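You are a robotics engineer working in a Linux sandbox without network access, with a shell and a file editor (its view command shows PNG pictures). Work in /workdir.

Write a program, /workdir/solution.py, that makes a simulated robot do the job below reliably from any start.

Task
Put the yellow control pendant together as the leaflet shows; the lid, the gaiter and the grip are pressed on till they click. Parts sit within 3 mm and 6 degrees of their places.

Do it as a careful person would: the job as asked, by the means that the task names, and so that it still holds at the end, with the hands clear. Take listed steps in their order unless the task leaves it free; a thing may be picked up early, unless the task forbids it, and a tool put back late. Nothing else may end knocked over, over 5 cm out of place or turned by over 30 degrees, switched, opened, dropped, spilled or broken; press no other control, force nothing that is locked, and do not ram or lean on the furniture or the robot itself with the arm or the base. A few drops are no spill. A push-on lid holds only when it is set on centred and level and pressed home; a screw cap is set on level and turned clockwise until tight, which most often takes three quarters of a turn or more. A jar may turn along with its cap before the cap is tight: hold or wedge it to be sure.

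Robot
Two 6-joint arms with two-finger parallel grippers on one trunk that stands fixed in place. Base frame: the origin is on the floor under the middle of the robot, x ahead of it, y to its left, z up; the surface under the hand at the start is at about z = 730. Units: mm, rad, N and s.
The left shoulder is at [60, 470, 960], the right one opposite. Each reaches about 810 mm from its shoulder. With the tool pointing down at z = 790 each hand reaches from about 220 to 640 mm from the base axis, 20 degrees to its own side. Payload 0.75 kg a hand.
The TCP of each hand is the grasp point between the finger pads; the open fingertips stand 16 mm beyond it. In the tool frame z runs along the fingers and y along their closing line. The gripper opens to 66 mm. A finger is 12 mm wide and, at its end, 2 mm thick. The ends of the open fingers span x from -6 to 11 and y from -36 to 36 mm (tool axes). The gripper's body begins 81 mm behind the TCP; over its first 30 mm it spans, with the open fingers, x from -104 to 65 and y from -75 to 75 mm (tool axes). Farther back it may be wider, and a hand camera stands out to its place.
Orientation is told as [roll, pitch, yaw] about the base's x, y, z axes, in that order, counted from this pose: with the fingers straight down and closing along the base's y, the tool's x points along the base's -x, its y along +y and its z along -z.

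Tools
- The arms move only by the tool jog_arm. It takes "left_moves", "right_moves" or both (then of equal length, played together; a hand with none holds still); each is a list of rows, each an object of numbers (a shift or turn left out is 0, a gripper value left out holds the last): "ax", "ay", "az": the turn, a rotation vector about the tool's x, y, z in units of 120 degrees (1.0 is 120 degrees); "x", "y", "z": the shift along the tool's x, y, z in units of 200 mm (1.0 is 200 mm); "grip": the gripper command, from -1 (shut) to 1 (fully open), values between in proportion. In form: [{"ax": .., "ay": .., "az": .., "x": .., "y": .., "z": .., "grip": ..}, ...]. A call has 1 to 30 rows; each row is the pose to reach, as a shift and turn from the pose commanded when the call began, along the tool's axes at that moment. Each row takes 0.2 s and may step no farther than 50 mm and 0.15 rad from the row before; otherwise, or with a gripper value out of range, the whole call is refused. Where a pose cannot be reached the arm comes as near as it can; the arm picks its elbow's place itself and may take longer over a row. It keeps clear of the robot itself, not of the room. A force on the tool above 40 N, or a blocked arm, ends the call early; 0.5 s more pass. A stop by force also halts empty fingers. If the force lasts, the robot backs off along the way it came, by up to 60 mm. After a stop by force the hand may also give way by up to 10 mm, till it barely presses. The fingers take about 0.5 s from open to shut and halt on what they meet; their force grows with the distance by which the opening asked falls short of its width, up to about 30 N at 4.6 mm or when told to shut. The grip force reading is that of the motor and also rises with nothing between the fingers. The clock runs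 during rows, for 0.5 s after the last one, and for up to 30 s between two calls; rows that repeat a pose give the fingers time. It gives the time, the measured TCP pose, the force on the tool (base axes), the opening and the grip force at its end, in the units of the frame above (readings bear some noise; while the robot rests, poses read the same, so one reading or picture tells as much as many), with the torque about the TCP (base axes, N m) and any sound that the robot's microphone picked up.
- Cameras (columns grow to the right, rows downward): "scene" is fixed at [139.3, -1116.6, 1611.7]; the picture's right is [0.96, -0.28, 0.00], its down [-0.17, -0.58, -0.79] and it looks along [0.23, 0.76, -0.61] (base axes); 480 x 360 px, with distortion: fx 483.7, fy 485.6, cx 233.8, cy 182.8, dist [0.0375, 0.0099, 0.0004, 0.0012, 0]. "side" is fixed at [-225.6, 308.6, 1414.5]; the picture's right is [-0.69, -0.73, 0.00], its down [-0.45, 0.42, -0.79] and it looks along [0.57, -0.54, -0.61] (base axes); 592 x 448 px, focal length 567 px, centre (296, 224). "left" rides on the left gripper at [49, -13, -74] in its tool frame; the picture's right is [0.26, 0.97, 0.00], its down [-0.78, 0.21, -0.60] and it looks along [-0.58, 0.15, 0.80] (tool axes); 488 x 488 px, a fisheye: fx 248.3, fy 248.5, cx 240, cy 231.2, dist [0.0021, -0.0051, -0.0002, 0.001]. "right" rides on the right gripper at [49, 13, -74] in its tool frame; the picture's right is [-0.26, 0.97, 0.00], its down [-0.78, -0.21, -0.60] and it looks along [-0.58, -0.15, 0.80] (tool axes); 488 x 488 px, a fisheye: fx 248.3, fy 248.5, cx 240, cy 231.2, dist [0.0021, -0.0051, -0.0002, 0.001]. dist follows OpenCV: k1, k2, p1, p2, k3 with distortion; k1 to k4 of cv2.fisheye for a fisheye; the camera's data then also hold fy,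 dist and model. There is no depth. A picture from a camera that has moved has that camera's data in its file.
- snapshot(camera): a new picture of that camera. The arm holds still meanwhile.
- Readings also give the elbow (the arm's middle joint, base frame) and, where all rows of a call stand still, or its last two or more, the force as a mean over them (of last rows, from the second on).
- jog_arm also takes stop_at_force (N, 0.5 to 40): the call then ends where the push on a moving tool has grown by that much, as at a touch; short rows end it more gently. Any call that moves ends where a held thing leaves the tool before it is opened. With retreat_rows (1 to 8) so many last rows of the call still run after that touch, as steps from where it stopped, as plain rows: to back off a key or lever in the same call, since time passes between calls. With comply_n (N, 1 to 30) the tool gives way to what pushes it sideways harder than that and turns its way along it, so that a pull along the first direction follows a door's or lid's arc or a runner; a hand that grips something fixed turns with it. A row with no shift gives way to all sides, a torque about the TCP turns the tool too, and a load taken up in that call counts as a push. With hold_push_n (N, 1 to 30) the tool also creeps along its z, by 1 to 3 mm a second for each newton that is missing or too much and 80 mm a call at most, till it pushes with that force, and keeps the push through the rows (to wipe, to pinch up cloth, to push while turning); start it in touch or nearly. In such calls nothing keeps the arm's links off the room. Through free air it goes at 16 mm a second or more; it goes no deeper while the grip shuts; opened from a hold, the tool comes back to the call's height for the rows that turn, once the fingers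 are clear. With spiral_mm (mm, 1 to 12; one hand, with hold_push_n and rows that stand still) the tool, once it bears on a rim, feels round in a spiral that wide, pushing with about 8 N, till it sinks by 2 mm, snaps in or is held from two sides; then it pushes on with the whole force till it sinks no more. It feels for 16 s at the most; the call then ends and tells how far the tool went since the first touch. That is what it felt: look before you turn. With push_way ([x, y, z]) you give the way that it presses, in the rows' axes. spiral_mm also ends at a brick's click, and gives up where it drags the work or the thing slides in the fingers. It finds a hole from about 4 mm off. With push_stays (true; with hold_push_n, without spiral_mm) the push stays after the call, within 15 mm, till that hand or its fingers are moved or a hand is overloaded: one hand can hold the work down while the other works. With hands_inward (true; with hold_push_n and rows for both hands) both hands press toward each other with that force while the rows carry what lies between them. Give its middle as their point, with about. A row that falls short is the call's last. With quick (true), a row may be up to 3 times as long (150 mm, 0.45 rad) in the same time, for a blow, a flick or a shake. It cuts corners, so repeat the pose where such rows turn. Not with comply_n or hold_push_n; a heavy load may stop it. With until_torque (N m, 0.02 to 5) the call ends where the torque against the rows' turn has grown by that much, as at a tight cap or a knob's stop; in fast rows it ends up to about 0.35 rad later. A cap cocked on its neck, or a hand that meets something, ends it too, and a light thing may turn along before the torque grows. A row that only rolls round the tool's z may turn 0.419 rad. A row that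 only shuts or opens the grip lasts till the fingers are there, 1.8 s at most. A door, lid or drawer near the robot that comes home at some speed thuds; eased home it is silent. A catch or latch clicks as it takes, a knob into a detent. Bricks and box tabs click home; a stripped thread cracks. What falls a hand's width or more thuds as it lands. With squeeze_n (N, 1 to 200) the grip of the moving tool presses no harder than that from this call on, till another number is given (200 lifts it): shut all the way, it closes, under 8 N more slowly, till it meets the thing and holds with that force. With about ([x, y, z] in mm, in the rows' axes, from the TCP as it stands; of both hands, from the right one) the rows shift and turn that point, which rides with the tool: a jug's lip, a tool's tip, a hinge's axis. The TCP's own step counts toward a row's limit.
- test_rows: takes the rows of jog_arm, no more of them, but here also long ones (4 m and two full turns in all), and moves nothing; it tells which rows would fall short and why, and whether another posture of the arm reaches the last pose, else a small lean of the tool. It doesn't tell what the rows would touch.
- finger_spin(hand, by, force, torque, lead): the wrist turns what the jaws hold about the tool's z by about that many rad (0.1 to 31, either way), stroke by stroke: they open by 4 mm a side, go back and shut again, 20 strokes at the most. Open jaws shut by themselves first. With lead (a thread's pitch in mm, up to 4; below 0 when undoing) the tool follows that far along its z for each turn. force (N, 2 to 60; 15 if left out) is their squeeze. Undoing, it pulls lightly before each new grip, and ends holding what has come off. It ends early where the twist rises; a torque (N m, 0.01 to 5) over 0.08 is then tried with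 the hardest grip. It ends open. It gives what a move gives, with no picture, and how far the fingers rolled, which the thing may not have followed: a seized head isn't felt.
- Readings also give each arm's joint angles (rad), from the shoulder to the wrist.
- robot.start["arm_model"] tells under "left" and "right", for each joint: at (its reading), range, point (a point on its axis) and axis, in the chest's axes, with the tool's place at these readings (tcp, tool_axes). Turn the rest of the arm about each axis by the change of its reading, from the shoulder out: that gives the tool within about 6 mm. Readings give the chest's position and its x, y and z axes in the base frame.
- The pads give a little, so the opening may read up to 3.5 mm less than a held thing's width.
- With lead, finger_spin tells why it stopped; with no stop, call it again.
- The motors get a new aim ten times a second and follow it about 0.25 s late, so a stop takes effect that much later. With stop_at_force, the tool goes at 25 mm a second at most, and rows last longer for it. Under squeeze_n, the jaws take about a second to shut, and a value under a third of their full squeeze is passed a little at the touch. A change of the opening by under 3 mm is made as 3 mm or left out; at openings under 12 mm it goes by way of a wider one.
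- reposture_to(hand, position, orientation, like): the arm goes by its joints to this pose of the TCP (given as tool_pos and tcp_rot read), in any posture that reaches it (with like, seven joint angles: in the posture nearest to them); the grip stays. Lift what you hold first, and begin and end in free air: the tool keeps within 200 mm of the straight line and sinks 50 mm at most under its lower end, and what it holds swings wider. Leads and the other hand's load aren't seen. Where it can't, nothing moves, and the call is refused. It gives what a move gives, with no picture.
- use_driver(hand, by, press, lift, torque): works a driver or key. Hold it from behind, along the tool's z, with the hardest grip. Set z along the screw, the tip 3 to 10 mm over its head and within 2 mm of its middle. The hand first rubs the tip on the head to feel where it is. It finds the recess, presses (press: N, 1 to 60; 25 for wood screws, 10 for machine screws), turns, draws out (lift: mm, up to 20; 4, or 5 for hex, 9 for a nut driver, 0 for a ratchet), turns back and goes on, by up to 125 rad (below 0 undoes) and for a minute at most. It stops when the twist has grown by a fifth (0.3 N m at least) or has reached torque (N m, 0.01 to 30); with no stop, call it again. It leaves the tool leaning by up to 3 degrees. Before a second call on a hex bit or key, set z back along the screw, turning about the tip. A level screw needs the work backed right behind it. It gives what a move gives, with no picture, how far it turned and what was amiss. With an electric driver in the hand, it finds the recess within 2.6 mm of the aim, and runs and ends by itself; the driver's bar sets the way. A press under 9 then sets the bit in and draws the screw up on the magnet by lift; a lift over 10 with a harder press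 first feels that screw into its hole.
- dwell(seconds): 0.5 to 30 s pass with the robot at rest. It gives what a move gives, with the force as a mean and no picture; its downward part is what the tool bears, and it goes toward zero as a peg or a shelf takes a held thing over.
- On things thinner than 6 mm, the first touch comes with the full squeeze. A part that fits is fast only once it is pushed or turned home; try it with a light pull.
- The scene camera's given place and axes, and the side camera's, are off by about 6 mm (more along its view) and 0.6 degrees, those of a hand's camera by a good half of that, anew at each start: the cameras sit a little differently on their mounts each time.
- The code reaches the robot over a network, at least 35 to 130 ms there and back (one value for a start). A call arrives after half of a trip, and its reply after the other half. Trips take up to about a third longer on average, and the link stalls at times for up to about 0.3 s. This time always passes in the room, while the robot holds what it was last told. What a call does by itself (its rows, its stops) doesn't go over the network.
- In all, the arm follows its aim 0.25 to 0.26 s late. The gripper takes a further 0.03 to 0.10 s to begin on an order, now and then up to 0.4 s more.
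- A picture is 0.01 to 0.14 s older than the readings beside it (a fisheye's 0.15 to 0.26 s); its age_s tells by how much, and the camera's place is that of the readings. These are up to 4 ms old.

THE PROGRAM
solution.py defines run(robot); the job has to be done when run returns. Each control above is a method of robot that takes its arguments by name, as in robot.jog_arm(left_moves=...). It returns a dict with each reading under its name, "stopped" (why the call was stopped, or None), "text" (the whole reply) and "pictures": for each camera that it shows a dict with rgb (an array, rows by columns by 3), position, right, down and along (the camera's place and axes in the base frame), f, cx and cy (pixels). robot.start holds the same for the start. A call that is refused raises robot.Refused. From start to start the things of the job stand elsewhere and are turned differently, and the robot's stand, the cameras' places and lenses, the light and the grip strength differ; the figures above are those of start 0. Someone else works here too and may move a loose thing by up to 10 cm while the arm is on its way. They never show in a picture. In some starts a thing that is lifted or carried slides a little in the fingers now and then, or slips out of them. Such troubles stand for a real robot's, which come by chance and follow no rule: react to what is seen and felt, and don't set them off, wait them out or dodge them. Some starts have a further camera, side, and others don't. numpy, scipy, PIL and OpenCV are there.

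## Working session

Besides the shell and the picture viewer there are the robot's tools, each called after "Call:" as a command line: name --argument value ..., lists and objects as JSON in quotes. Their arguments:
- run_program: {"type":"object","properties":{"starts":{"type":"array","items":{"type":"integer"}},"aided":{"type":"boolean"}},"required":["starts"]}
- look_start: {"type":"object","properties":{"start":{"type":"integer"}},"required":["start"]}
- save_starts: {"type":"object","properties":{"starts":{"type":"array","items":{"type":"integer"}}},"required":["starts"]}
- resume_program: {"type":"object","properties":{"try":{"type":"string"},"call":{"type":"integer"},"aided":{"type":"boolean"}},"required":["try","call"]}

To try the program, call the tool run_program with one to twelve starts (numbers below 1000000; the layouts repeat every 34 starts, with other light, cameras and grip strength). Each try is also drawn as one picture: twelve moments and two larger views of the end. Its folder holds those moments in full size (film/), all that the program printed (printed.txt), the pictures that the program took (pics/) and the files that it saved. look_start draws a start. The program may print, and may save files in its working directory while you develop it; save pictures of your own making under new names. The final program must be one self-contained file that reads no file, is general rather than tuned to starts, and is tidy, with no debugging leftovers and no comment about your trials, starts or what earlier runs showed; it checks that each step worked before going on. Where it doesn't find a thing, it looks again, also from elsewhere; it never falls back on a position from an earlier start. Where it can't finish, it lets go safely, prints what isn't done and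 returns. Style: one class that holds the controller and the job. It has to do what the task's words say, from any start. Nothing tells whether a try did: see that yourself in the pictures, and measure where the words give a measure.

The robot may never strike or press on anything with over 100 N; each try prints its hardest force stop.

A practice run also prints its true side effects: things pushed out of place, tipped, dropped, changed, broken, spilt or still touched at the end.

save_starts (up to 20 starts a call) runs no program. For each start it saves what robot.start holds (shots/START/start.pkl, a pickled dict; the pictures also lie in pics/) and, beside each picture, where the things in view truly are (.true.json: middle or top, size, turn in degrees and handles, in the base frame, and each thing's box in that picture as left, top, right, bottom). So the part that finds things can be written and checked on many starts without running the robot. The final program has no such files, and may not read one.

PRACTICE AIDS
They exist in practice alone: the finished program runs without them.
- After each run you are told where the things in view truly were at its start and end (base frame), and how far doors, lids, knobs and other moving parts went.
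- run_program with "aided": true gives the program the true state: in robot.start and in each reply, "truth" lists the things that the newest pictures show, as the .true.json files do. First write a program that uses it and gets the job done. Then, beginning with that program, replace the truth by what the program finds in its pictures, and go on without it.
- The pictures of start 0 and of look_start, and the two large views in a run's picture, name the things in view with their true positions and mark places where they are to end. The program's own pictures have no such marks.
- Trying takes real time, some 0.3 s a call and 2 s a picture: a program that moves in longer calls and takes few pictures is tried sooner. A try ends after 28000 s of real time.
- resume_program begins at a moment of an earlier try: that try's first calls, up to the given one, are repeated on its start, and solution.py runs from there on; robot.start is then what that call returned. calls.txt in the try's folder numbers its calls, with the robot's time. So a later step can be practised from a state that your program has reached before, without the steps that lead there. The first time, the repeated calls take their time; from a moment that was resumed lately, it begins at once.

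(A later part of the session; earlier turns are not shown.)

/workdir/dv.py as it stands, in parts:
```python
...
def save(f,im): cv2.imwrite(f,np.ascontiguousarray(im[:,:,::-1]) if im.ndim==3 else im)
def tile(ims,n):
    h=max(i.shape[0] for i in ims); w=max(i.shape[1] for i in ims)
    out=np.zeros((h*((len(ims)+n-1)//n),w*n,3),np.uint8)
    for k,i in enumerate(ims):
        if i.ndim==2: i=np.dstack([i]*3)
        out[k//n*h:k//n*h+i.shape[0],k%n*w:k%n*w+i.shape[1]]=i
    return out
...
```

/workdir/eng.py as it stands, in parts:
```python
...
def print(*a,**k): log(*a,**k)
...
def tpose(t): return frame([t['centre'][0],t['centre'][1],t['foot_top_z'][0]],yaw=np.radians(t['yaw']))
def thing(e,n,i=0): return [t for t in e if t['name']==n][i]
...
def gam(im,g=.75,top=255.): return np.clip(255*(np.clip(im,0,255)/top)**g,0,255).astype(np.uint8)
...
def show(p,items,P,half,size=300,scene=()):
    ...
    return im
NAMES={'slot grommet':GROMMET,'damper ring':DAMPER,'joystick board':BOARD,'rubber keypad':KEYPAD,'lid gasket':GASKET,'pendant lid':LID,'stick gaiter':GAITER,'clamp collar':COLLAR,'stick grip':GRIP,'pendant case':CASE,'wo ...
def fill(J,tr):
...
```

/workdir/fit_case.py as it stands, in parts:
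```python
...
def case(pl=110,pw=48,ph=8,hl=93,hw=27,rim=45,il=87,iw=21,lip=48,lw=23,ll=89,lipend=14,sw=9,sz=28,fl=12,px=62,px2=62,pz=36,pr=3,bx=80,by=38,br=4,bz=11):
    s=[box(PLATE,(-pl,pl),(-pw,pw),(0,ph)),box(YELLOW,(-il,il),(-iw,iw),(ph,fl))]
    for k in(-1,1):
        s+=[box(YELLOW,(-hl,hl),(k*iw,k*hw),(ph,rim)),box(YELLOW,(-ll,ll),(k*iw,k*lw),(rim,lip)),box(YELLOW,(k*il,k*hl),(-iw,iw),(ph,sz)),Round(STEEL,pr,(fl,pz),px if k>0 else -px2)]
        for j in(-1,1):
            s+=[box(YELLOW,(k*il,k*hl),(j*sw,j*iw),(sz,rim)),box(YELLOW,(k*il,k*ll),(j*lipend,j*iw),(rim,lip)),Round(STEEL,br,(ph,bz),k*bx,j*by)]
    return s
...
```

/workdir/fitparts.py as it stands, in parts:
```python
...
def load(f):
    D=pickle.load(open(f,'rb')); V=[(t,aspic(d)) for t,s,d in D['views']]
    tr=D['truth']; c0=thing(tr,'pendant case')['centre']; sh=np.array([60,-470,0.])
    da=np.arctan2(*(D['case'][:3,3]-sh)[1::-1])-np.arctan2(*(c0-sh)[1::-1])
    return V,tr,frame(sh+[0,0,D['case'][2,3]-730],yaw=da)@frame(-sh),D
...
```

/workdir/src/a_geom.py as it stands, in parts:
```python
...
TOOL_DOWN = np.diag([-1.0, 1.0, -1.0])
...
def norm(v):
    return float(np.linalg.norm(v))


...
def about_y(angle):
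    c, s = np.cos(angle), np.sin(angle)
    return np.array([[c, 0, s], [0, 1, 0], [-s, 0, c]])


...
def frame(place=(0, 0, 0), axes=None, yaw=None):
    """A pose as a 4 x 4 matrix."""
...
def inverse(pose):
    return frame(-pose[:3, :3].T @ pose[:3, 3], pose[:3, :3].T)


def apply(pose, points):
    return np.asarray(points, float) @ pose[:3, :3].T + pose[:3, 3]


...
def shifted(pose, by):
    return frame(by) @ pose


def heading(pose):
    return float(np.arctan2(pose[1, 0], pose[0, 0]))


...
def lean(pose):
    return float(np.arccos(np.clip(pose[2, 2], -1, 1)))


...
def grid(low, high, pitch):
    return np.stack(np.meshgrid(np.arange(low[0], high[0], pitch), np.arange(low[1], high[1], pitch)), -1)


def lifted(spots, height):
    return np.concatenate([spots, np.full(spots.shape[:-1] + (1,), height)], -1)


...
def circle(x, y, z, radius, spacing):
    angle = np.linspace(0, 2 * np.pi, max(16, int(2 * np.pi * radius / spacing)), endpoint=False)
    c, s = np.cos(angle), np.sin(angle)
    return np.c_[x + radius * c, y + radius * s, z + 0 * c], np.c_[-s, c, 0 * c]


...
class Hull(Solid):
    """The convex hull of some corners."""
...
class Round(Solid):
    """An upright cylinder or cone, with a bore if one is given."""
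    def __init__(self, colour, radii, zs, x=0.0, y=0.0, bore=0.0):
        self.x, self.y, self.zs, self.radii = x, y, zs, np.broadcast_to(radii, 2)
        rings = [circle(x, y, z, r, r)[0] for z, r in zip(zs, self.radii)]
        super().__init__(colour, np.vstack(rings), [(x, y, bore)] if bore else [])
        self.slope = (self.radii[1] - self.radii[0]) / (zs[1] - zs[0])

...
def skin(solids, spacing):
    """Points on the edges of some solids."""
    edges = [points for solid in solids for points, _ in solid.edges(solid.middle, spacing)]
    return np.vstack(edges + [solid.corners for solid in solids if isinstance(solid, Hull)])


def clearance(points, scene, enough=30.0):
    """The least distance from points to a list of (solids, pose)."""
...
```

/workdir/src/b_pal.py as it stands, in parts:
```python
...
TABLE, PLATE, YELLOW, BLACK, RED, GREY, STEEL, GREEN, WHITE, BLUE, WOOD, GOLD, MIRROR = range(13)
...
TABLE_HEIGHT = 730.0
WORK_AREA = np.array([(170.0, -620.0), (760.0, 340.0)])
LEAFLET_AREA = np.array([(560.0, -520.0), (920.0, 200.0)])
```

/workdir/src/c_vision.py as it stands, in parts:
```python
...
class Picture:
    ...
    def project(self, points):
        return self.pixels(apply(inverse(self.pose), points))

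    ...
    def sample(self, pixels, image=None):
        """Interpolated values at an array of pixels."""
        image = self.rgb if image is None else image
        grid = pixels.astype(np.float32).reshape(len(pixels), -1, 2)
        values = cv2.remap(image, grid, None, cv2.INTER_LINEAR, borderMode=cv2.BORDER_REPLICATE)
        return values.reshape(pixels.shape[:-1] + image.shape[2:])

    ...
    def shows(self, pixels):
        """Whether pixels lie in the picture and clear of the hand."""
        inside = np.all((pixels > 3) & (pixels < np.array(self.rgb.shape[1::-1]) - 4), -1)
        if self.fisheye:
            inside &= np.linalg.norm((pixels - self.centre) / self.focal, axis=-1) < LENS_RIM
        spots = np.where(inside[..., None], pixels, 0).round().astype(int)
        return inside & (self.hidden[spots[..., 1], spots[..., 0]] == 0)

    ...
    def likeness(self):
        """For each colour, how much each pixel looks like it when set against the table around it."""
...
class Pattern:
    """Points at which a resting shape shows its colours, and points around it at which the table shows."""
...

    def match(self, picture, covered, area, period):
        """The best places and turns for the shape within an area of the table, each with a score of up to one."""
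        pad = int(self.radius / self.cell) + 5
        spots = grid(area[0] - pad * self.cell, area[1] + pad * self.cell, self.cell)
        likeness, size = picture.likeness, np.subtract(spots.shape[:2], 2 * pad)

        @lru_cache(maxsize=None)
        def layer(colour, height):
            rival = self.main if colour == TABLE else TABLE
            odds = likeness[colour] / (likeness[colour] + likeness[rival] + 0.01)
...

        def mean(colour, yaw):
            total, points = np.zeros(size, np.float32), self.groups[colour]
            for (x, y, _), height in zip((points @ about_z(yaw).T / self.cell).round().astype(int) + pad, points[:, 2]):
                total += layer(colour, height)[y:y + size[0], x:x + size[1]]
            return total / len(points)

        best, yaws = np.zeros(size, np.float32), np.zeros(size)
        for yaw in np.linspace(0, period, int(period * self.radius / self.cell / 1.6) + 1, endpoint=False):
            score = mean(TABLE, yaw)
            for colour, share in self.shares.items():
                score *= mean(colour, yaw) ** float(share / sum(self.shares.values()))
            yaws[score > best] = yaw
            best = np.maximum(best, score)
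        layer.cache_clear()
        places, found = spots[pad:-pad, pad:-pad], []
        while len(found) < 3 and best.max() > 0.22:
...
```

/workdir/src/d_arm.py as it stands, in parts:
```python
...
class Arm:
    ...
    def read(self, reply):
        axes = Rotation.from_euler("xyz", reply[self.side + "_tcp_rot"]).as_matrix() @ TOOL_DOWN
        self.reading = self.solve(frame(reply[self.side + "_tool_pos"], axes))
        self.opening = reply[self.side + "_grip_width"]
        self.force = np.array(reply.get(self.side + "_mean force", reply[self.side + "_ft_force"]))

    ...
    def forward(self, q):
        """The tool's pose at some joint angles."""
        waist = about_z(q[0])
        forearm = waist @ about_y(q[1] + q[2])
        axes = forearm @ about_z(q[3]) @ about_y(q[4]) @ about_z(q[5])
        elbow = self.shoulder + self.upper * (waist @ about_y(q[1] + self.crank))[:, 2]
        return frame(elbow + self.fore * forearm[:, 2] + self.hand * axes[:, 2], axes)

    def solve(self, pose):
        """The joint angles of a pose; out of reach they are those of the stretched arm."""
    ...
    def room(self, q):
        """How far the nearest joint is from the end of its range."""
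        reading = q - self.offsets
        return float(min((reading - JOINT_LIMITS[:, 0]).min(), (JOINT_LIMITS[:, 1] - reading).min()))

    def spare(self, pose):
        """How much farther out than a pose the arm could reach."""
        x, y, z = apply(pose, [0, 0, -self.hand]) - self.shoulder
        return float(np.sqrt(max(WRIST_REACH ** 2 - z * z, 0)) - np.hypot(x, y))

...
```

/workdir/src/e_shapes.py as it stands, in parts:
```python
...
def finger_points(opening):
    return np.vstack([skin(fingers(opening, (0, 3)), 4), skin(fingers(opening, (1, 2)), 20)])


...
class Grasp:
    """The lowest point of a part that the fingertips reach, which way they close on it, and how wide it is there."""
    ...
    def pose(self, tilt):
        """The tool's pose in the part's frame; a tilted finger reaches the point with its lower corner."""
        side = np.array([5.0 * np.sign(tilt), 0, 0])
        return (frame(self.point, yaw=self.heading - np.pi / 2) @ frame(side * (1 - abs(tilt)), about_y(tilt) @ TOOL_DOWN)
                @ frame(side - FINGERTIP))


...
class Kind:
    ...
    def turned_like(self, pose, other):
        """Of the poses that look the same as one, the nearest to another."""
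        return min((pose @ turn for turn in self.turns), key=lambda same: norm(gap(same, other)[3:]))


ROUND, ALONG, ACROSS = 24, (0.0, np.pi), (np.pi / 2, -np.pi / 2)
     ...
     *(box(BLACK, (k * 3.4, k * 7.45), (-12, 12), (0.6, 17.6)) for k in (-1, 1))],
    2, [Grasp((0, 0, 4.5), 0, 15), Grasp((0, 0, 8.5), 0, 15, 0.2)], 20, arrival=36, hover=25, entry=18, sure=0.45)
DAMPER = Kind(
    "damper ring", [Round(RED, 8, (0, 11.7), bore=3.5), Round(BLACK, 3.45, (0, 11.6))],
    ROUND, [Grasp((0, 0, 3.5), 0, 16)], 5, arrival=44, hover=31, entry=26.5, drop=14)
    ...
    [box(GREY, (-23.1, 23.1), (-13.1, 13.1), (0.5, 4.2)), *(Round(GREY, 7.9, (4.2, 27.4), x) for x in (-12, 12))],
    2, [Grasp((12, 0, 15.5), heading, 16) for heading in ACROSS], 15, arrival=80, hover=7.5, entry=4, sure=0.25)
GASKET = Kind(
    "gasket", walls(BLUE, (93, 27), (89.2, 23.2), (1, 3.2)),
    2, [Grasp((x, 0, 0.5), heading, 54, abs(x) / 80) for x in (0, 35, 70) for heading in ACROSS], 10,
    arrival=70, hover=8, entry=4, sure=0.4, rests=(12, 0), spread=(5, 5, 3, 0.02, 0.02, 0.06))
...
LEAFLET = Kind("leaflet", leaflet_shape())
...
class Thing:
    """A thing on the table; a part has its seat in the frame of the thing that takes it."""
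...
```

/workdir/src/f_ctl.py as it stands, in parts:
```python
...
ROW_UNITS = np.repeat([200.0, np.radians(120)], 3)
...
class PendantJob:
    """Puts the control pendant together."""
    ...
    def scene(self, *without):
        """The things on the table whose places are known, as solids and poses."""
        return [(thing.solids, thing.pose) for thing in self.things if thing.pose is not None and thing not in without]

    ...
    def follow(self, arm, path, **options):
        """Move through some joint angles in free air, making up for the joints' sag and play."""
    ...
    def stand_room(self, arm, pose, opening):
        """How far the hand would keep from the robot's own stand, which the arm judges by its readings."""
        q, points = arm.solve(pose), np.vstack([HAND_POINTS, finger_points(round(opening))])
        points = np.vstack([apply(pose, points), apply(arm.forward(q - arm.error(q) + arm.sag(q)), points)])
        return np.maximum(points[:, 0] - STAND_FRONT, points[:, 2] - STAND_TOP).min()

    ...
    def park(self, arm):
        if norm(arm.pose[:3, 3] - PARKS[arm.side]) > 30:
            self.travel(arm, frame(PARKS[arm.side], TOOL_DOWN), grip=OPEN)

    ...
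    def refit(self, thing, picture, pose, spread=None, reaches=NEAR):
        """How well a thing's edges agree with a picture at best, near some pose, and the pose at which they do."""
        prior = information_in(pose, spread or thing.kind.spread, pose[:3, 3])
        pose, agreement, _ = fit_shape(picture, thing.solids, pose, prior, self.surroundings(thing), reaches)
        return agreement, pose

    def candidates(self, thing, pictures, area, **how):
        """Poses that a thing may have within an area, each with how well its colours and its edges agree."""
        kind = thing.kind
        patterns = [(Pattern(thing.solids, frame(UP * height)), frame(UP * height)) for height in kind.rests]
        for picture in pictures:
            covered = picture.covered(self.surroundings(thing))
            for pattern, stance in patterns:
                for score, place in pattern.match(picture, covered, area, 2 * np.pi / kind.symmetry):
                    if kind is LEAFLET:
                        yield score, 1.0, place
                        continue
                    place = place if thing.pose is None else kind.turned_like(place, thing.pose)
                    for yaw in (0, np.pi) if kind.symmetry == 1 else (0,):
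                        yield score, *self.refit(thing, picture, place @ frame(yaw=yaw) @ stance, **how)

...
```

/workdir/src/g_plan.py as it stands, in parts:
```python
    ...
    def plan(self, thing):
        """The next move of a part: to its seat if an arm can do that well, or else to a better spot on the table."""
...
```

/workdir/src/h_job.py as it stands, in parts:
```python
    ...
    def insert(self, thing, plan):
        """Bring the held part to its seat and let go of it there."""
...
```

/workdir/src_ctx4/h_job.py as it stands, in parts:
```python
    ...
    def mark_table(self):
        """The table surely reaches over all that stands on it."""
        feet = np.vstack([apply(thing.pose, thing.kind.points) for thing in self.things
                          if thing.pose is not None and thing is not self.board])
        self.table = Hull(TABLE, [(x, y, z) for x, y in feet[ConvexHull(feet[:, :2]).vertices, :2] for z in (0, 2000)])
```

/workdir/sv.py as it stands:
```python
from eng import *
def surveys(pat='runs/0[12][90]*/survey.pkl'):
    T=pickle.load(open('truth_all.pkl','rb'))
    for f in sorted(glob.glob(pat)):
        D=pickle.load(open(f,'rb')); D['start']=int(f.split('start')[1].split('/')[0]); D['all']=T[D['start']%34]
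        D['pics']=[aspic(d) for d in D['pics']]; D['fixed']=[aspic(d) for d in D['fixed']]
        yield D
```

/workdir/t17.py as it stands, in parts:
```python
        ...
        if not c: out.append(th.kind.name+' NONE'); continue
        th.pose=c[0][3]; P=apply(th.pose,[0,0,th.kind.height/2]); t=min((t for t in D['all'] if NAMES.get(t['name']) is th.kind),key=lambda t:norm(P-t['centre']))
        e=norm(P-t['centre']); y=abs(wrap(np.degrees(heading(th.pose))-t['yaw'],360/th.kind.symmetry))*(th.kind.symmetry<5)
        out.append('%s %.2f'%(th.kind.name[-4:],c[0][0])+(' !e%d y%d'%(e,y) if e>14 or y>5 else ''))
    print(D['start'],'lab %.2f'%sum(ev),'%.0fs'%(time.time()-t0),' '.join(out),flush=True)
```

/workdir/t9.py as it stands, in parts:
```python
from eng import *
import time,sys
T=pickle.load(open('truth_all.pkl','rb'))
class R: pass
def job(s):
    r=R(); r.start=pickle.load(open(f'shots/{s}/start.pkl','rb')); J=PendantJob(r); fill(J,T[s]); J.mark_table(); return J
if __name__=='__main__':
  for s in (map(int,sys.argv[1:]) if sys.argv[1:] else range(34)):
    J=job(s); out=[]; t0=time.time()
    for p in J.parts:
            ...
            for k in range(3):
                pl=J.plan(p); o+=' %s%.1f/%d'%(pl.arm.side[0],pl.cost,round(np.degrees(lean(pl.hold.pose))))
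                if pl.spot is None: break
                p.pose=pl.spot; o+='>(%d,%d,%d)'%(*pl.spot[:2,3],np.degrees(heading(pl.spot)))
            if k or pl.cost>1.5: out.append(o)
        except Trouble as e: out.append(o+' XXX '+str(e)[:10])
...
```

```bash
cd /workdir; python - <<'EOF'
s=open('t17.py').read()
s=s.replace("key=lambda t:norm(P-t['centre']))\n","key=lambda t:norm(P-t['centre']),default=None)\n        if t is None: out.append('%s %.2f?'%(th.kind.name[-4:],c[0][0])); continue\n")
s=s.replace("(' !e%d y%d'%(e,y)","(' !e%s y%d'%(np.round((P-t['centre'])@th.pose[:3,:3]).astype(int),y)")
open('t17.py','w').write(s)
EOF
(python t17.py 0 > o0.txt 2>&1 &) ; python t17.py 1 > o1.txt 2>&1; sleep 20; cat o0.txt o1.txt
```

```text
36 lab 0.26 13s flet 0.54? lid 0.77 rest 0.64 oard 0.60 sket 0.81 iter 0.88 grip 0.90 llar 0.72 ypad 0.62 mmet 0.86 mmet 0.84 ring 0.33 !e[ 14 -19   0] y0 ring 0.29
41 lab 0.40 13s flet 0.48? lid 0.84 rest 0.56 oard 0.47 sket 0.90 iter 0.86 grip 0.89 llar 0.80 ypad 0.61 mmet 0.88 mmet 0.87 ring 0.90 ring 0.86
34 lab 0.24 14s flet 0.39 !e[179 -66   0] y122 lid 0.78 rest 0.74 oard 0.34 sket 0.41 iter 0.90 grip 0.88 llar 0.66 ypad 0.57 mmet 0.85 mmet 0.20 !e[ -72 -435    0] y35 ring 0.88 ring 0.86
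37 lab 0.22 13s flet 0.54 lid 0.78 rest 0.36 oard 0.52 sket 0.85 iter 0.91 grip 0.91 llar 0.75 ypad 0.60 mmet 0.87 mmet 0.86 ring 0.86 ring 0.76
42 lab 0.29 13s flet 0.60? lid 0.79 rest 0.67 oard 0.48 sket 0.67 iter 0.90 grip 0.90 llar 0.86 ypad 0.38 mmet 0.89 mmet 0.81 ring 0.42 ring 0.36
48 lab 0.31 13s flet 0.57? lid 0.82 rest 0.38 oard 0.41 sket 0.82 iter 0.79 grip 0.81 llar 0.75 ypad 0.50 mmet 0.89 mmet 0.85 ring 0.81 ring 0.77
54 lab 0.27 14s flet 0.50? lid 0.85 rest 0.49 oard 0.35 sket 0.89 iter 0.89 grip 0.77 llar 0.58 ypad 0.51 mmet 0.87 mmet 0.85 ring 0.88 ring 0.42
58 lab 0.35 13s flet 0.61? lid 0.84 rest 0.79 oard 0.33 sket 0.75 iter 0.76 grip 0.87 llar 0.49 ypad 0.58 mmet 0.88 !e[-10  -5   0] y5 mmet 0.88 ring 0.71 ring 0.43
38 lab 0.13 14s flet 0.46 !e[-27   7   0] y2 lid 0.88 rest 0.50 oard 0.48 sket 0.84 iter 0.89 grip 0.92 llar 0.57 ypad 0.30 mmet 0.87 mmet 0.85 ring 0.86 ring 0.37
44 lab 0.21 13s flet 0.47? lid 0.82 rest 0.64 oard 0.65 sket 0.64 iter 0.90 grip 0.92 llar 0.53 ypad 0.54 mmet 0.88 !e[8 2 0] y5 mmet 0.87 ring 0.89 ring 0.39
35 lab 0.13 13s flet 0.52 !e[-9 17  0] y3 lid 0.90 rest 0.61 oard 0.51 sket 0.89 iter 0.90 grip 0.88 llar 0.85 ypad 0.54 mmet 0.90 mmet 0.86 ring 0.89 ring 0.85
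47 lab 0.34 13s flet 0.52? lid 0.64 rest 0.52 oard 0.56 sket 0.68 iter 0.90 !e[15  0  0] y0 grip 0.91 llar 0.76 ypad 0.62 !e[17  7  0] y0 mmet 0.88 mmet 0.87 ring 0.64 !e[14  3  0] y0 ring 0.34 !e[14  8  0] y0
53 lab 0.12 12s flet 0.49 !e[-27   8   0] y1 lid 0.90 rest 0.51 oard 0.53 sket 0.90 iter 0.90 grip 0.88 llar 0.61 ypad 0.47 mmet 0.86 mmet 0.84 ring 0.90 ring 0.76
55 lab 0.42 13s flet 0.63? lid 0.76 rest 0.52 oard 0.51 sket 0.68 iter 0.90 grip 0.90 llar 0.48 ypad 0.21 !e[-9 -3  0] y8 mmet 0.86 mmet 0.82 ring 0.37 ring 0.34
61 lab 0.30 14s flet 0.62? lid 0.77 rest 0.53 oard 0.41 sket 0.87 iter 0.68 grip 0.86 llar 0.61 ypad 0.58 mmet 0.88 mmet 0.84 ring 0.88 ring 0.77
```

```bash
cd /workdir; cat > t18.py <<'EOF'
from sv import *
class R: pass
ims=[]
for D in surveys():
    if D['start'] not in (34,36,55,42): continue
    r=R(); r.start=pickle.load(open('shots/0/start.pkl','rb')); J=PendantJob(r); J.note=lambda *a:None
    J.case.pose=D['case']; E=D['case']@inverse(CASE.turned_like(tpose(thing(D['all'],'pendant case')),D['case']))
    pics=[D['pics'][k] for k in (8,9,10,11,17,18)]
    if D['start']==34:
        for k,p in enumerate(pics): print(k,[(round(s,2),q[:2,3].round(),round(np.degrees(heading(q)))) for s,a,q in J.candidates(J.leaflet,[p],LEAFLET_AREA)])
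        big=[gam(pics[k].rgb)[::-1,::-1] for k in (1,2)]; continue
    for t in D['all']:
        if t['name']=='damper ring' or t['name']=='rubber keypad' and D['start']==55:
            T=E@tpose(t); th=Thing(NAMES[t['name']]); th.pose=T
            c=[(round(s,2),round(a,2),k) for k,p in enumerate(pics) for s,a,q in J.candidates(th,[p],T[:2,3]+[[-25],[25]])]
            print(D['start'],t['name'],t['centre'],sorted(c)[::-1][:4])
            p=min((p for p in pics if p.shows(p.project(T[:3,3]))),key=lambda p:norm(p.pose[:3,3]-T[:3,3]))
            a,q=J.refit(th,p,T); ims.append(show(p,[(th.solids,q)],T[:3,3],32,139))
dv.save('v/a.png',np.vstack([np.hstack(big)[:300,:973],dv.tile(ims,7)]))
EOF
python t18.py
```

```text
36 damper ring [651.0, -321.0, 736.0] [(0.9, 0.3, 1), (0.77, 0.32, 3), (0.54, 0.34, 3), (0.44, 0.29, 1)]
36 damper ring [670.0, -241.0, 736.0] [(0.77, 0.36, 3), (0.74, 0.43, 5), (0.66, 0.22, 5), (0.62, 0.32, 3)]
0 [(0.31, array([ 605., -135.]), -4), (0.29, array([570., -60.]), 178), (0.25, array([725., -40.]), 4)]
1 [(0.39, array([ 610., -125.]), 156), (0.38, array([ 755., -240.]), -82), (0.35, array([ 590., -300.]), 104)]
2 [(0.38, array([ 725., -260.]), -76), (0.32, array([ 680., -330.]), -18), (0.32, array([ 560., -450.]), 67)]
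3 [(0.36, array([ 735., -260.]), -80), (0.34, array([ 875., -395.]), -162), (0.32, array([ 730., -370.]), -153)]
4 [(0.27, array([575., -30.]), 147), (0.24, array([610., 170.]), -138), (0.24, array([615.,  45.]), 178)]
5 [(0.22, array([ 655., -335.]), 124), (0.22, array([590., -40.]), -76)]
42 damper ring [335.0, -304.0, 736.0] [(0.92, 0.41, 0), (0.23, 0.1, 0)]
42 damper ring [601.0, -417.0, 736.0] [(0.95, 0.43, 2), (0.92, 0.32, 1), (0.85, 0.37, 3), (0.59, 0.38, 3)]
55 damper ring [620.0, -131.0, 736.0] [(0.94, 0.4, 1), (0.84, 0.38, 2), (0.75, 0.25, 5), (0.7, 0.25, 0)]
55 damper ring [598.0, -315.0, 736.0] [(0.91, 0.41, 1), (0.77, 0.27, 3), (0.62, 0.28, 3), (0.45, 0.74, 2)]
55 rubber keypad [628.0, -208.0, 744.0] [(0.67, 0.57, 1), (0.63, 0.28, 2), (0.58, 0.16, 1), (0.56, 0.37, 5)]
```

View /workdir/v/a.png

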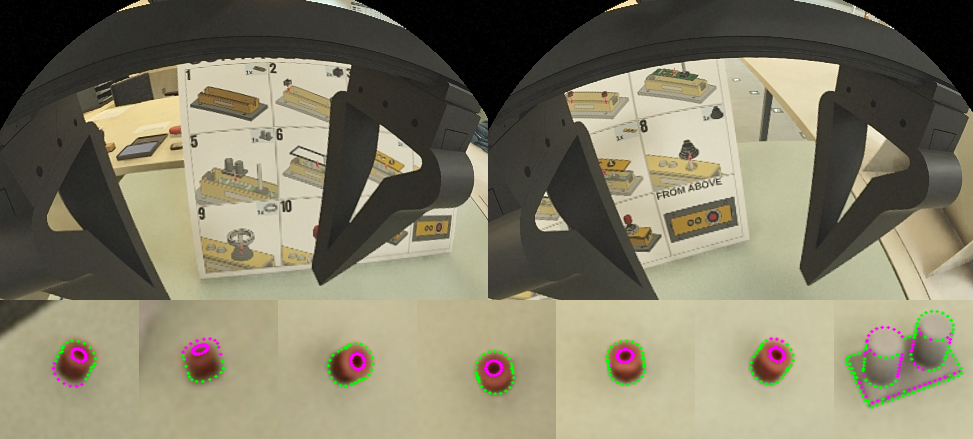

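```bash
cd /workdir; python - <<'EOF'
import pickle,numpy as np
T=pickle.load(open('truth_all.pkl','rb'))
print([(int(t['centre'][0]),int(t['centre'][1]),int(t['yaw'])) for s in range(34) for t in T[s] if t['name']=='pendant leaflet'])
print([s for s in range(34) if len([t for t in T[s] if t['name']!='pendant leaflet'])!=13])
def sub(f,a,b,n=1):
    s=open(f).read(); assert a in s,(f,a); open(f,'w').write(s.replace(a,b) if n==0 else s.replace(a,b,n))
sub('src/a_geom.py','max(16, int(2 * np.pi * radius / spacing))','max(8, int(2 * np.pi * radius / spacing))')
sub('src/a_geom.py','circle(x, y, z, r, r)[0]','circle(x, y, z, r, r / 2.6)[0]')
sub('src/e_shapes.py','[Round(RED, 8, (0, 11.7), bore=3.5), Round(BLACK, 3.45, (0, 11.6))]','[Round(RED, 8, (0, 11.7)), Round(BLACK, 3.5, (11.7, 11.75))]')
sub('src/c_vision.py','''def match(self, picture, covered, area, period):
        """The best places and turns for the shape within an area of the table, each with a score of up to one."""''','''def match(self, picture, covered, area, turns):
        """The best poses for the shape within an area of the table and a range of turns, each with a score of up to one."""''')
sub('src/c_vision.py','for yaw in np.linspace(0, period, int(period * self.radius / self.cell / 1.6) + 1, endpoint=False):','for yaw in np.arange(*turns, 1.6 * self.cell / self.radius):')
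sub('src/f_ctl.py','''        patterns = [(Pattern(''','''        turns = LEAFLET_TURNS if kind is LEAFLET else (0, 2 * np.pi / kind.symmetry)
        patterns = [(Pattern(''')
sub('src/f_ctl.py','area, 2 * np.pi / kind.symmetry):','area, turns):')
sub('src/b_pal.py','''LEAFLET_AREA = np.array([(560.0, -520.0), (920.0, 200.0)])
''','''# The leaflet stands behind the work and faces the robot.
LEAFLET_AREA, LEAFLET_TURNS = np.array([(580.0, -520.0), (920.0, 200.0)]), np.radians([-130, -50])
''')
s=open('t9.py').read()
s=s.replace("J.mark_table(); return J","""J.note=lambda *a:None
    feet = np.vstack([apply(pose, skin(solids, 50)) for solids, pose in J.scene()]); feet = feet[feet[:, 2] < TABLE_HEIGHT + 14, :2]
    J.table = Hull(TABLE, [(x, y, z) for x, y in feet[ConvexHull(feet).vertices] for z in (0, 2000)]); return J""")
s=s.replace("lean(pl.hold.pose)","lean(pl.hold.pose@frame(axes=TOOL_DOWN))").replace("pl.cost>1.5","pl.cost>2")
open('t9.py','w').write(s)
EOF
(python t9.py $(seq 0 2 33) > o0.txt 2>&1 &) ; python t9.py $(seq 1 2 33) > o1.txt 2>&1; sleep 20; cat o0.txt o1.txt | sort -n | cut -c1-330
```

```text
[(746, -259, -82), (668, -138, -90), (708, -39, -103), (689, -212, -86), (674, -130, -87), (660, -205, -76), (672, -84, -89), (696, -204, -83), (642, -231, -87), (680, -48, -92), (634, -87, -88), (704, -120, -104), (716, -181, -91), (806, -181, -104), (633, -165, -84), (694, -105, -98), (707, -101, -93), (686, -70, -83)]
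[19, 23, 29]
0 15s oard l3.2/42>(415,-50,180) r-0.3/0 | sket l4.1/28>(465,-50,0) r1.0/10
1 15s oard l0.5/10>(315,-25,45) r-0.2/0 | sket l1.7/10>(315,50,90) r0.8/10 | lid l2.1/0>(290,0,67) r0.6/0
2 6s mmet XXX the slot g | oard l1.1/20>(415,0,-67) r-0.1/10 | sket XXX the gasket
3 9s oard l0.4/0>(290,-25,45) r-0.2/0 | sket l1.7/10>(290,-75,67) r0.6/0
4 13s oard l1.4/20>(340,0,-112) r-0.3/0 | sket l2.0/0>(340,75,90) r1.2/20
5 11s oard l1.5/0>(290,-50,67) r-0.3/0 | sket l1.8/20>(290,-100,90) r0.6/0
6 9s mmet XXX the slot g
7 29s oard r1.7/28>(365,-175,157) r-0.2/10 | sket XXX the gasket | lid l1.8/0>(315,100,90) r1.2/20
8 22s oard l2.2/10>(415,-25,-157) r-0.2/0 | sket l3.1/20>(390,-125,90) r0.6/0
9 15s oard l0.5/0>(315,-25,67) r-0.2/0 | sket l4.5/20>(515,-25,90) r2.0/20
10 8s oard l1.0/10>(365,-25,67) r0.3/0 | sket XXX the gasket | lid l1.7/10>(365,0,90) r0.9/0
11 10s oard l0.7/10>(365,-25,180) r-0.3/0 | sket r3.5/35
12 35s oard l0.6/10>(340,-25,22) r-0.2/10 | sket XXX the gasket
13 13s ring XXX the damper | oard l1.1/10>(415,50,-67) r0.2/20 | sket l4.2/20>(465,50,0) r2.8/28
14 38s oard r3.2/35>(390,-300,-45) r-0.3/0 | sket l3.9/28>(340,-200,90) r0.6/0
15 14s oard l0.5/10>(290,-75,67) r-0.3/0 | lid r2.3/10>(265,-25,-90) r0.7/0
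16 10s oard l0.4/10>(315,-75,90) r-0.3/0 | sket l1.5/10>(290,-50,90) r0.6/0 | lid l1.3/0>(290,-25,90) r0.5/0
17 7s mmet r2.4/35 | oard l1.2/20>(390,-75,157) r0.0/10 | sket XXX the gasket
18 9s oard l1.6/28>(365,-75,-90) r-0.3/10 | sket XXX the gasket
19 16s mmet XXX the slot g | oard l0.3/0>(290,-50,112) r-0.3/0 | sket l1.6/10>(265,-25,90) r0.7/0 | lid l2.4/0>(315,25,-157) r0.7/10
20 28s ring XXX the damper | oard r2.2/35>(365,-250,-45) r-0.3/0 | sket l3.3/28>(365,-175,90) r0.6/0 | lid l1.9/0>(365,75,-90) r1.2/20
21 6s oard l1.3/20>(415,-25,-112) r-0.2/10 | ypad XXX the keypad | sket XXX the gasket
22 10s sket l1.5/10>(315,-25,67) r0.6/0 | lid l2.1/0>(290,-25,112) r0.5/0
23 14s oard l1.2/0>(340,100,-90) r0.7/20 | sket l2.7/20>(290,-175,90) r0.6/0
24 7s oard XXX the joysti | sket XXX the gasket
25 11s sket l3.3/20>(340,-150,90) r0.6/0
26 12s oard l1.6/28>(440,0,-90) r-0.0/10 | sket l3.1/20>(390,-125,90) r0.8/10
27 11s oard l1.0/20>(365,-75,67) r-0.1/0 | sket XXX the gasket
29 12s oard l1.0/0>(415,50,157) r0.4/20 | sket l2.7/10>(415,100,45) r1.8/20
31 9s oard l1.0/10>(315,-50,112) r-0.3/0 | sket l1.8/20>(315,-75,90) r0.6/0 | lid l1.5/0>(315,-25,90) r0.6/0
33 8s oard l0.5/0>(315,-25,67) r-0.2/0 | sket l1.7/10>(290,-75,67) r0.6/0
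```

```bash
cd /workdir; cat > t19.py <<'EOF'
from t9 import *
def why(J,arm,tool,opening,above,scene):
    top=shifted(tool,above*UP); sp=min(arm.spare(tool),arm.spare(top))
    if sp<=0: return 'far'
    if min(arm.room(arm.solve(tool)),arm.room(arm.solve(top)))<.07:
        q=arm.solve(tool); return 'j%d'%np.argmin(np.minimum(q-JOINT_LIMITS[:,0],JOINT_LIMITS[:,1]-q))
    tips,hand=apply(tool,finger_points(round(opening))),apply(tool,HAND_POINTS)
    for t in J.things:
        if any(t.solids is s for s,_ in scene):
            if clearance(tips,[(t.solids,t.pose)],6)<.3: return 'tip:'+t.kind.name[-4:]
            if clearance(hand,[(t.solids,t.pose)],25)<9: return 'hand:'+t.kind.name[-4:]
    if hand[:,2].min()-730<9: return 'table'
    if J.stand_room(arm,tool,opening)<5: return 'stand'
    return 'ok'
from collections import Counter
if __name__=='__main__':
  for a in sys.argv[1:]:
    s,name=a.split(':'); J=job(int(s))
    for p in J.parts:
        if name in p.kind.name:
            try: J.plan(p)
            except Trouble as e:
                sc=J.scene(p); print(s,p.kind.name,p.pose[:3,3],'yaw %.0f'%np.degrees(heading(p.pose)),'case',J.case.pose[:2,3],str(e)[:10])
                for arm in J.arms:
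                    c=Counter(); 
                    for h in p.holds:
                        for t in p.kind.turns:
                            w=why(J,arm,p.pose@t@h.pose,min(66,h.grasp.width+6),25,sc); c[w]+=1
                    print('   ',arm.side,dict(c))
        p.pose=p.goal
EOF
python t19.py 2:grommet 6:grommet 19:grommet 13:damper 20:damper 21:keypad 24:board 2:gasket 7:gasket 10:gasket 12:gasket 17:gasket 18:gasket 21:gasket 24:gasket 27:gasket
```

```text
2 slot grommet [612. -73. 730.] yaw -49 case [ 520. -110.] the slot g
    right {'far': 40, 'j1': 2, 'j5': 4, 'tip:case': 1, 'j4': 8, 'j3': 4, 'hand:case': 1}
    left {'far': 60}
6 slot grommet [ 222. -207.  730.] yaw 16 case [ 431. -195.] the slot g
    right {'stand': 43, 'j5': 5, 'hand:llar': 3, 'hand:grip': 4, 'table': 5}
    left {'far': 42, 'j5': 6, 'j1': 2, 'stand': 2, 'j4': 4, 'j3': 4}
19 slot grommet [ 226. -153.  730.] yaw -12 case [ 413. -110.] the slot g
    right {'stand': 19, 'j5': 20, 'j4': 8, 'j3': 9, 'table': 3, 'j1': 1}
    left {'far': 36, 'j1': 3, 'stand': 14, 'hand:llar': 3, 'table': 4}
13 damper ring [599. -24. 730.] yaw 25 case [ 520. -110.] the damper
    right {'far': 322, 'j1': 23, 'j5': 2, 'tip:case': 1, 'j4': 10, 'j3': 2}
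    left {'far': 340, 'j1': 16, 'j4': 4}
20 damper ring [591. -35. 730.] yaw 111 case [ 463. -122.] the damper
    right {'far': 305, 'j1': 30, 'j5': 2, 'hand:case': 12, 'j4': 8, 'j3': 2, 'tip:case': 1}
    left {'far': 342, 'j1': 14, 'j4': 4}
21 keypad [ 628. -208.  730.] yaw -69 case [ 520. -110.] the keypad
    right {'far': 60}
    left {'far': 60}
24 joystick board [623.  36. 730.] yaw -102 case [ 517. -126.] the joysti
    right {'far': 174, 'j1': 2, 'j4': 4}
    left {'far': 166, 'j1': 14}
2 gasket [570. 138. 742.] yaw -108 case [ 520. -110.] the gasket
    right {'far': 176, 'j1': 4}
    left {'far': 117, 'j1': 63}
7 gasket [503. 113. 742.] yaw -97 case [429. -76.] the gasket
    right {'far': 160, 'j1': 14, 'hand:case': 6}
    left {'ok': 68, 'j1': 12, 'far': 72, 'table': 11, 'tip:rest': 16, 'hand:rest': 1}
10 gasket [655. 164. 742.] yaw -83 case [ 496. -130.] the gasket
    right {'far': 180}
    left {'far': 158, 'j1': 22}
12 gasket [516.  97. 742.] yaw -84 case [ 420. -160.] the gasket
    right {'far': 176, 'j1': 4}
    left {'j1': 12, 'ok': 56, 'far': 84, 'table': 11, 'tip:rest': 16, 'hand:rest': 1}
17 gasket [558. 140. 742.] yaw -80 case [ 544. -108.] the gasket
    right {'far': 180}
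    left {'far': 92, 'j1': 5, 'ok': 57, 'table': 11, 'tip:rest': 14, 'hand:rest': 1}
18 gasket [601. 166. 742.] yaw -77 case [ 496. -108.] the gasket
    right {'far': 180}
    left {'far': 104, 'j1': 14, 'ok': 36, 'table': 9, 'tip:rest': 17}
21 gasket [590. 137. 742.] yaw -102 case [ 520. -110.] the gasket
    right {'far': 180}
    left {'far': 145, 'j1': 35}
24 gasket [567. 107. 742.] yaw -98 case [ 517. -126.] the gasket
    right {'far': 176, 'j1': 4}
    left {'far': 111, 'j1': 52, 'tip:rest': 6, 'ok': 11}
27 gasket [555. 150. 742.] yaw -85 case [501. -96.] the gasket
    right {'far': 180}
    left {'j1': 12, 'ok': 58, 'far': 84, 'table': 11, 'tip:rest': 14, 'hand:rest': 1}
```

```bash
cd /workdir; python - <<'EOF'
from t9 import *
J=job(0); A=J.right; print('crank',A.crank,A.upper,A.fore,A.hand); print(J.robot.start['arm_model']['right']['range'])
for z in (735,750,775,800):
    row=[]
    for t in (0,10,20,28,35,42,50,58,66,75,85):
        best=[0,0]
        for r in range(450,830,2):
            T=frame((60+r,-470,z),about_y(-np.radians(t))@TOOL_DOWN)@frame(-FINGERTIP); q=A.solve(T)
            if A.spare(T)>0:
                if A.room(q)>.07: best[0]=r
                if A.room(q)>.0: best[1]=r
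        row.append('%d:%d/%d'%(t,*best))
    print(z,' '.join(row))
T=pickle.load(open('truth_all.pkl','rb'))
L=[]
for s in range(34):
    for t in T[s]:
        if t['name'] in NAMES and NAMES[t['name']].grasps:
            c=np.array(t['centre']); d=min(np.hypot(c[0]-60,c[1]-470),np.hypot(c[0]-60,c[1]+470)); L.append((int(d),s,t['name'][-6:],int(c[0]),int(c[1])))
print(sorted(L)[::-1][:24])
EOF
```

```text
crank 0.1958727084094816 305.87942068730285 300.02189920070833 199.72528633100015
[[-3.05433, 3.05433], [-1.81514, 1.22173], [0.0, 0.0], [0.03491, 3.10669], [-3.05433, 3.05433], [-1.8326, 2.19911], [-3.05433, 3.05433]]
735 0:580/590 10:616/626 20:650/660 28:672/684 35:690/702 42:702/718 50:0/0 58:0/0 66:0/0 75:0/0 85:0/0
750 0:584/594 10:620/630 20:654/664 28:678/690 35:696/708 42:710/724 50:0/736 58:0/0 66:0/0 75:0/0 85:0/0
775 0:590/594 10:626/630 20:660/668 28:686/694 35:704/714 42:720/732 50:0/746 58:0/0 66:0/0 75:0/0 85:0/0
800 0:592/592 10:630/630 20:664/666 28:690/694 35:710/718 42:728/736 50:742/754 58:0/0 66:0/0 75:0/0 85:0/0
[(710, 24, ' board', 623, 36), (699, 13, 'r ring', 599, -24), (686, 20, 'r ring', 591, -35), (679, 2, 'rommet', 612, -73), (676, 14, 'k grip', 592, -52), (669, 10, 'gasket', 655, 164), (667, 0, ' board', 613, 96), (658, 23, 'k grip', 546, -26), (654, 21, 'r ring', 620, -131), (651, 2, 'r ring', 670, -241), (647, 25, ' board', 553, -51), (647, 11, 'keypad', 583, -89), (646, 1, 'rommet', 538, -35), (642, 5, 'r ring', 530, -32), (641, 26, 'rommet', 631, -177), (641, 11, 'gasket', 553, 60), (636, 0, 'gasket', 545, 58), (635, 20, 'collar', 588, -117), (632, 31, 'k grip', 567, -92), (625, 21, 'keypad', 628, -208), (625, 21, 'gasket', 590, 137), (623, 24, 'k grip', 610, -177), (623, 24, 'gasket', 567, 107), (622, 27, 'gaiter', 625, -208)]
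```

```bash
cd /workdir; cat > t20.py <<'EOF'
from sv import *
ims=[]
for D in surveys():
    if D['start'] not in (41,42,44,58,61,53,47,36): continue
    G=lifted(grid((100,-700),(900,420),4),730.); im=np.zeros(G.shape[:2]+(3,),np.uint8); best=np.zeros(G.shape[:2]); ok=np.zeros(G.shape[:2],bool)
    for k in (8,9,10,11,17,18):
        p=D['pics'][k]; u=p.project(G); w=p.shows(u)/np.linalg.norm(G-p.pose[:3,3],axis=-1); m=w>best; im[m]=gam(p.sample(u))[m]; best=np.maximum(best,w)
        ok|=p.shows(u)&(p.sample(u,p.likeness[TABLE])>.4)&(w>1/420)
    im[ok&~ndimage.binary_erosion(ok)]=(255,0,255)
    im=np.ascontiguousarray(im.transpose(1,0,2)[::-1,::-1]); cv2.putText(im,str(D['start']%34),(4,16),0,.5,(255,255,0),1); ims.append(im)
dv.save('v/a.png',dv.tile(ims,4))
EOF
python t20.py
```

```text
(no output)
```

View /workdir/v/a.png

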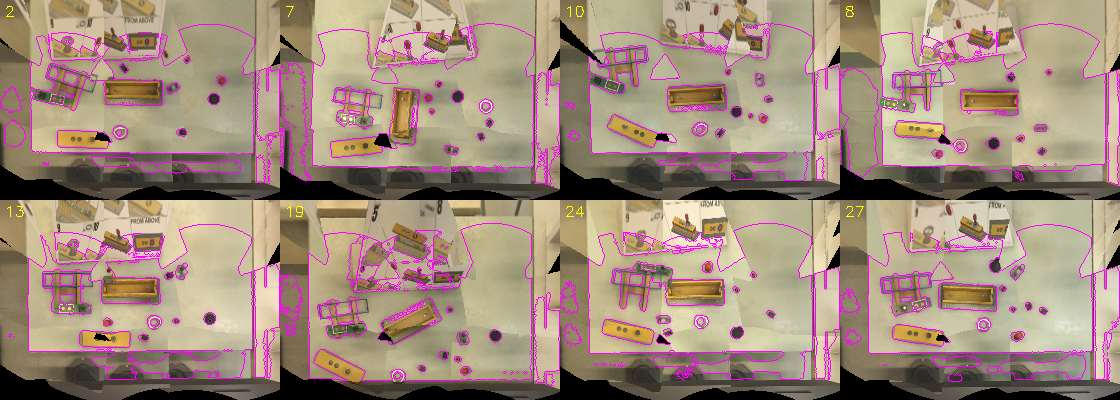

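```bash
cd /workdir; cat > solution.py <<'EOF'
import sys; sys.path.insert(0,'/workdir')
from eng import *
def run(robot):
    J=PendantJob(robot); J.note=lambda *a:None; R=J.right
    J.park(J.left)
    q0=np.array([0.0,0.9,0.9,0,0.7,0]); J.follow(R,[np.array([0,.3,1.4,0,1.2,0]),np.array([0,.6,1.0,0,1.0,0])])
    print(R.pose[:3,3])
    def test(q):
        o=R.forward(R.aim); c=gap(o,R.forward(np.array(q)))/ROW_UNITS
        r=robot.test_rows(right_moves=[dict(zip(("x","y","z","ax","ay","az"),c.tolist()))]); print(q,R.forward(np.array(q))[:3,3],r['text'][:230])
    for q2 in (1.15,1.18,1.2,1.215,1.23,1.26): test([0,q2,.8,0,.5,0])
    for q3 in (.45,.35,.3,.25): test([0,1.1,q3,0,.9,0])
    for q5 in (.2,.1,0.02,-.2,2.15,2.19): test([0,1.1 if q5<1 else 0.3,.8,0,q5,0])
EOF
python - <<'EOF'
def sub(f,a,b,n=1):
    s=open(f).read(); assert a in s,(f,a); open(f,'w').write(s.replace(a,b) if n==0 else s.replace(a,b,n))
f='/workdir/src/e_shapes.py'
sub(f,'Grasp((0, 0, 8.5), 0, 15, 0.2)]','Grasp((0, 0, 8.5), 0, 15, 0.2), Grasp((0, 0, 4.5), np.pi / 2, 24, 0.6, False)]')
sub(f,'[Grasp((12, 0, 15.5), heading, 16) for heading in ACROSS], 15,','[*(Grasp((12, 0, 15.5), heading, 16) for heading in ACROSS), Grasp((0, 0, 15.5), 0, 40, 0.5, False)], 15,\n   ')
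sub(f,'''[Grasp((x, 0, 0.5), heading, 54, abs(x) / 80) for x in (0, 35, 70) for heading in ACROSS], 10,''',
'''[*(Grasp((x, 0, 0.5), heading, 54, x / 80) for x in (0, 35, 70) for heading in ACROSS),
        *(Grasp((91.1, 0, 0.5), heading, 3.8, 1.5, False) for heading in ALONG)], 10,''')
sub('/workdir/src/f_ctl.py','''        feet = feet[feet[:, 2] < TABLE_HEIGHT + 14, :2]
        self.table = Hull(TABLE, [(x, y, z) for x, y in feet[ConvexHull(feet).vertices] for z in (0, 2000)])
''','''        self.table = box(TABLE, *np.percentile(feet[feet[:, 2] < TABLE_HEIGHT + 14, :2], (0, 100), 0).T, (0, 2000))
''')
sub('/workdir/t9.py','Hull(TABLE, [(x, y, z) for x, y in feet[ConvexHull(feet).vertices] for z in (0, 2000)])','box(TABLE,*np.percentile(feet,(0,100),0).T,(0,2000))')
EOF
```

```text
(no output)
```

Call:
run_program --starts '[0]' --aided true

```text
start 0: the program ran to its end; ended at 9 s after 18 calls; force stops 0; side effects: none; picture: runs/021_start0/film.png
truly, at the start (base frame, mm): pendant case middle [457.0, -210.0, 754.0], turned -91.0 degrees; slot grommet middle [482.0, -45.0, 739.0], turned 117.0 degrees; damper ring middle [422.0, -397.0, 736.0], turned 44.0 degrees; slot grommet middle [324.0, -331.0, 739.0], turned -62.0 degrees; damper ring middle [335.0, -393.0, 736.0], turned 25.0 degrees; joystick board middle [613.0, 96.0, 771.0], turned -99.0 degrees; rubber keypad middle [557.0, -278.0, 744.0], turned 163.0 degrees; lid gasket middle [545.0, 58.0, 744.0], turned -93.0 degrees; clamp collar middle [305.0, -183.0, 734.0], turned -87.0 degrees; pendant lid middle [341.0, 84.0, 738.0], turned -71.0 degrees; stick gaiter middle [503.0, -376.0, 747.0], turned 86.0 degrees; stick grip middle [372.0, -192.0, 743.0], turned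 31.0 degrees; wooden board rest middle [507.0, 60.0, 736.0], turned -93.0 degrees; pendant leaflet middle [746.0, -259.0, 863.0], turned -82.0 degrees
truly, at the end (base frame, mm): pendant case middle [457.0, -210.0, 754.0], turned -91.0 degrees; slot grommet middle [482.0, -45.0, 739.0], turned 117.0 degrees; damper ring middle [422.0, -397.0, 736.0], turned 44.0 degrees; slot grommet middle [324.0, -331.0, 739.0], turned -62.0 degrees; damper ring middle [335.0, -393.0, 736.0], turned 25.0 degrees; joystick board middle [613.0, 96.0, 771.0], turned -99.0 degrees; rubber keypad middle [557.0, -278.0, 744.0], turned 163.0 degrees; lid gasket middle [545.0, 58.0, 744.0], turned -93.0 degrees; clamp collar middle [305.0, -183.0, 734.0], turned -87.0 degrees; pendant lid middle [341.0, 84.0, 738.0], turned -71.0 degrees; stick gaiter middle [503.0, -376.0, 747.0], turned 86.0 degrees; stick grip middle [372.0, -192.0, 743.0], turned 31.0 degrees; pendant leaflet middle [746.0, -259.0, 863.0], turned -82.0 degrees; wooden board rest middle [507.0, 60.0, 736.0], turned -93.0 degrees; mould leaflet middle [690.0, -841.0, 863.0], turned 0.0 degrees
[ 681.92 -469.9   991.98]
[0, 1.15, 0.8, 0, 0.5, 0] [ 764.16 -469.8   763.52] every row is in reach
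[0, 1.18, 0.8, 0, 0.5, 0] [ 757.94 -469.8   742.49] every row is in reach
[0, 1.2, 0.8, 0, 0.5, 0] [ 753.45 -469.8   728.57] every row is in reach
[0, 1.215, 0.8, 0, 0.5, 0] [ 749.9  -469.8   718.19] every row is in reach
[0, 1.23, 0.8, 0, 0.5, 0] [ 746.19 -469.8   707.87] right hand would fall short: row 1 (row 1: joint 2 at its end (1 is at the shoulder); short by 5.0 mm and 0.0 rad; no clear posture reaches the last pose from here; it does with the tool turned by [0.157, -0.192, 0.105] rad about 
[0, 1.26, 0.8, 0, 0.5, 0] [ 738.31 -469.8   687.4 ] right hand would fall short: row 1 (row 1: joint 2 at its end (1 is at the shoulder); short by 13.0 mm and 0.0 rad; no clear posture reaches the last pose from here; it does with the tool turned by [0.157, -0.192, 0.105] rad about
[0, 1.1, 0.45, 0, 0.9, 0] [ 781.63 -469.8   895.64] every row is in reach
[0, 1.1, 0.35, 0, 0.9, 0] [ 794.23 -469.8   939.04] every row is in reach
[0, 1.1, 0.3, 0, 0.9, 0] [ 798.89 -469.8   961.16] every row is in reach
[0, 1.1, 0.25, 0, 0.9, 0] [ 802.43 -469.8   983.48] every row is in reach
[0, 1.1, 0.8, 0, 0.2, 0] [ 810.61 -469.8   845.41] every row is in reach
[0, 1.1, 0.8, 0, 0.1, 0] [ 819.81 -469.8   863.13] every row is in reach
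[0, 1.1, 0.8, 0, 0.02, 0] [ 825.87 -469.8   877.91] every row is in reach
[0, 1.1, 0.8, 0, -0.2, 0] [ 836.26 -469.8   920.51] every row is in reach
[0, 0.3, 0.8, 0, 2.15, 0] [ 451.21 -469.8  1166.77] every row is in reach
[0, 0.3, 0.8, 0, 2.19, 0] [ 443.29 -469.8  1167.8 ] every row is in reach
```

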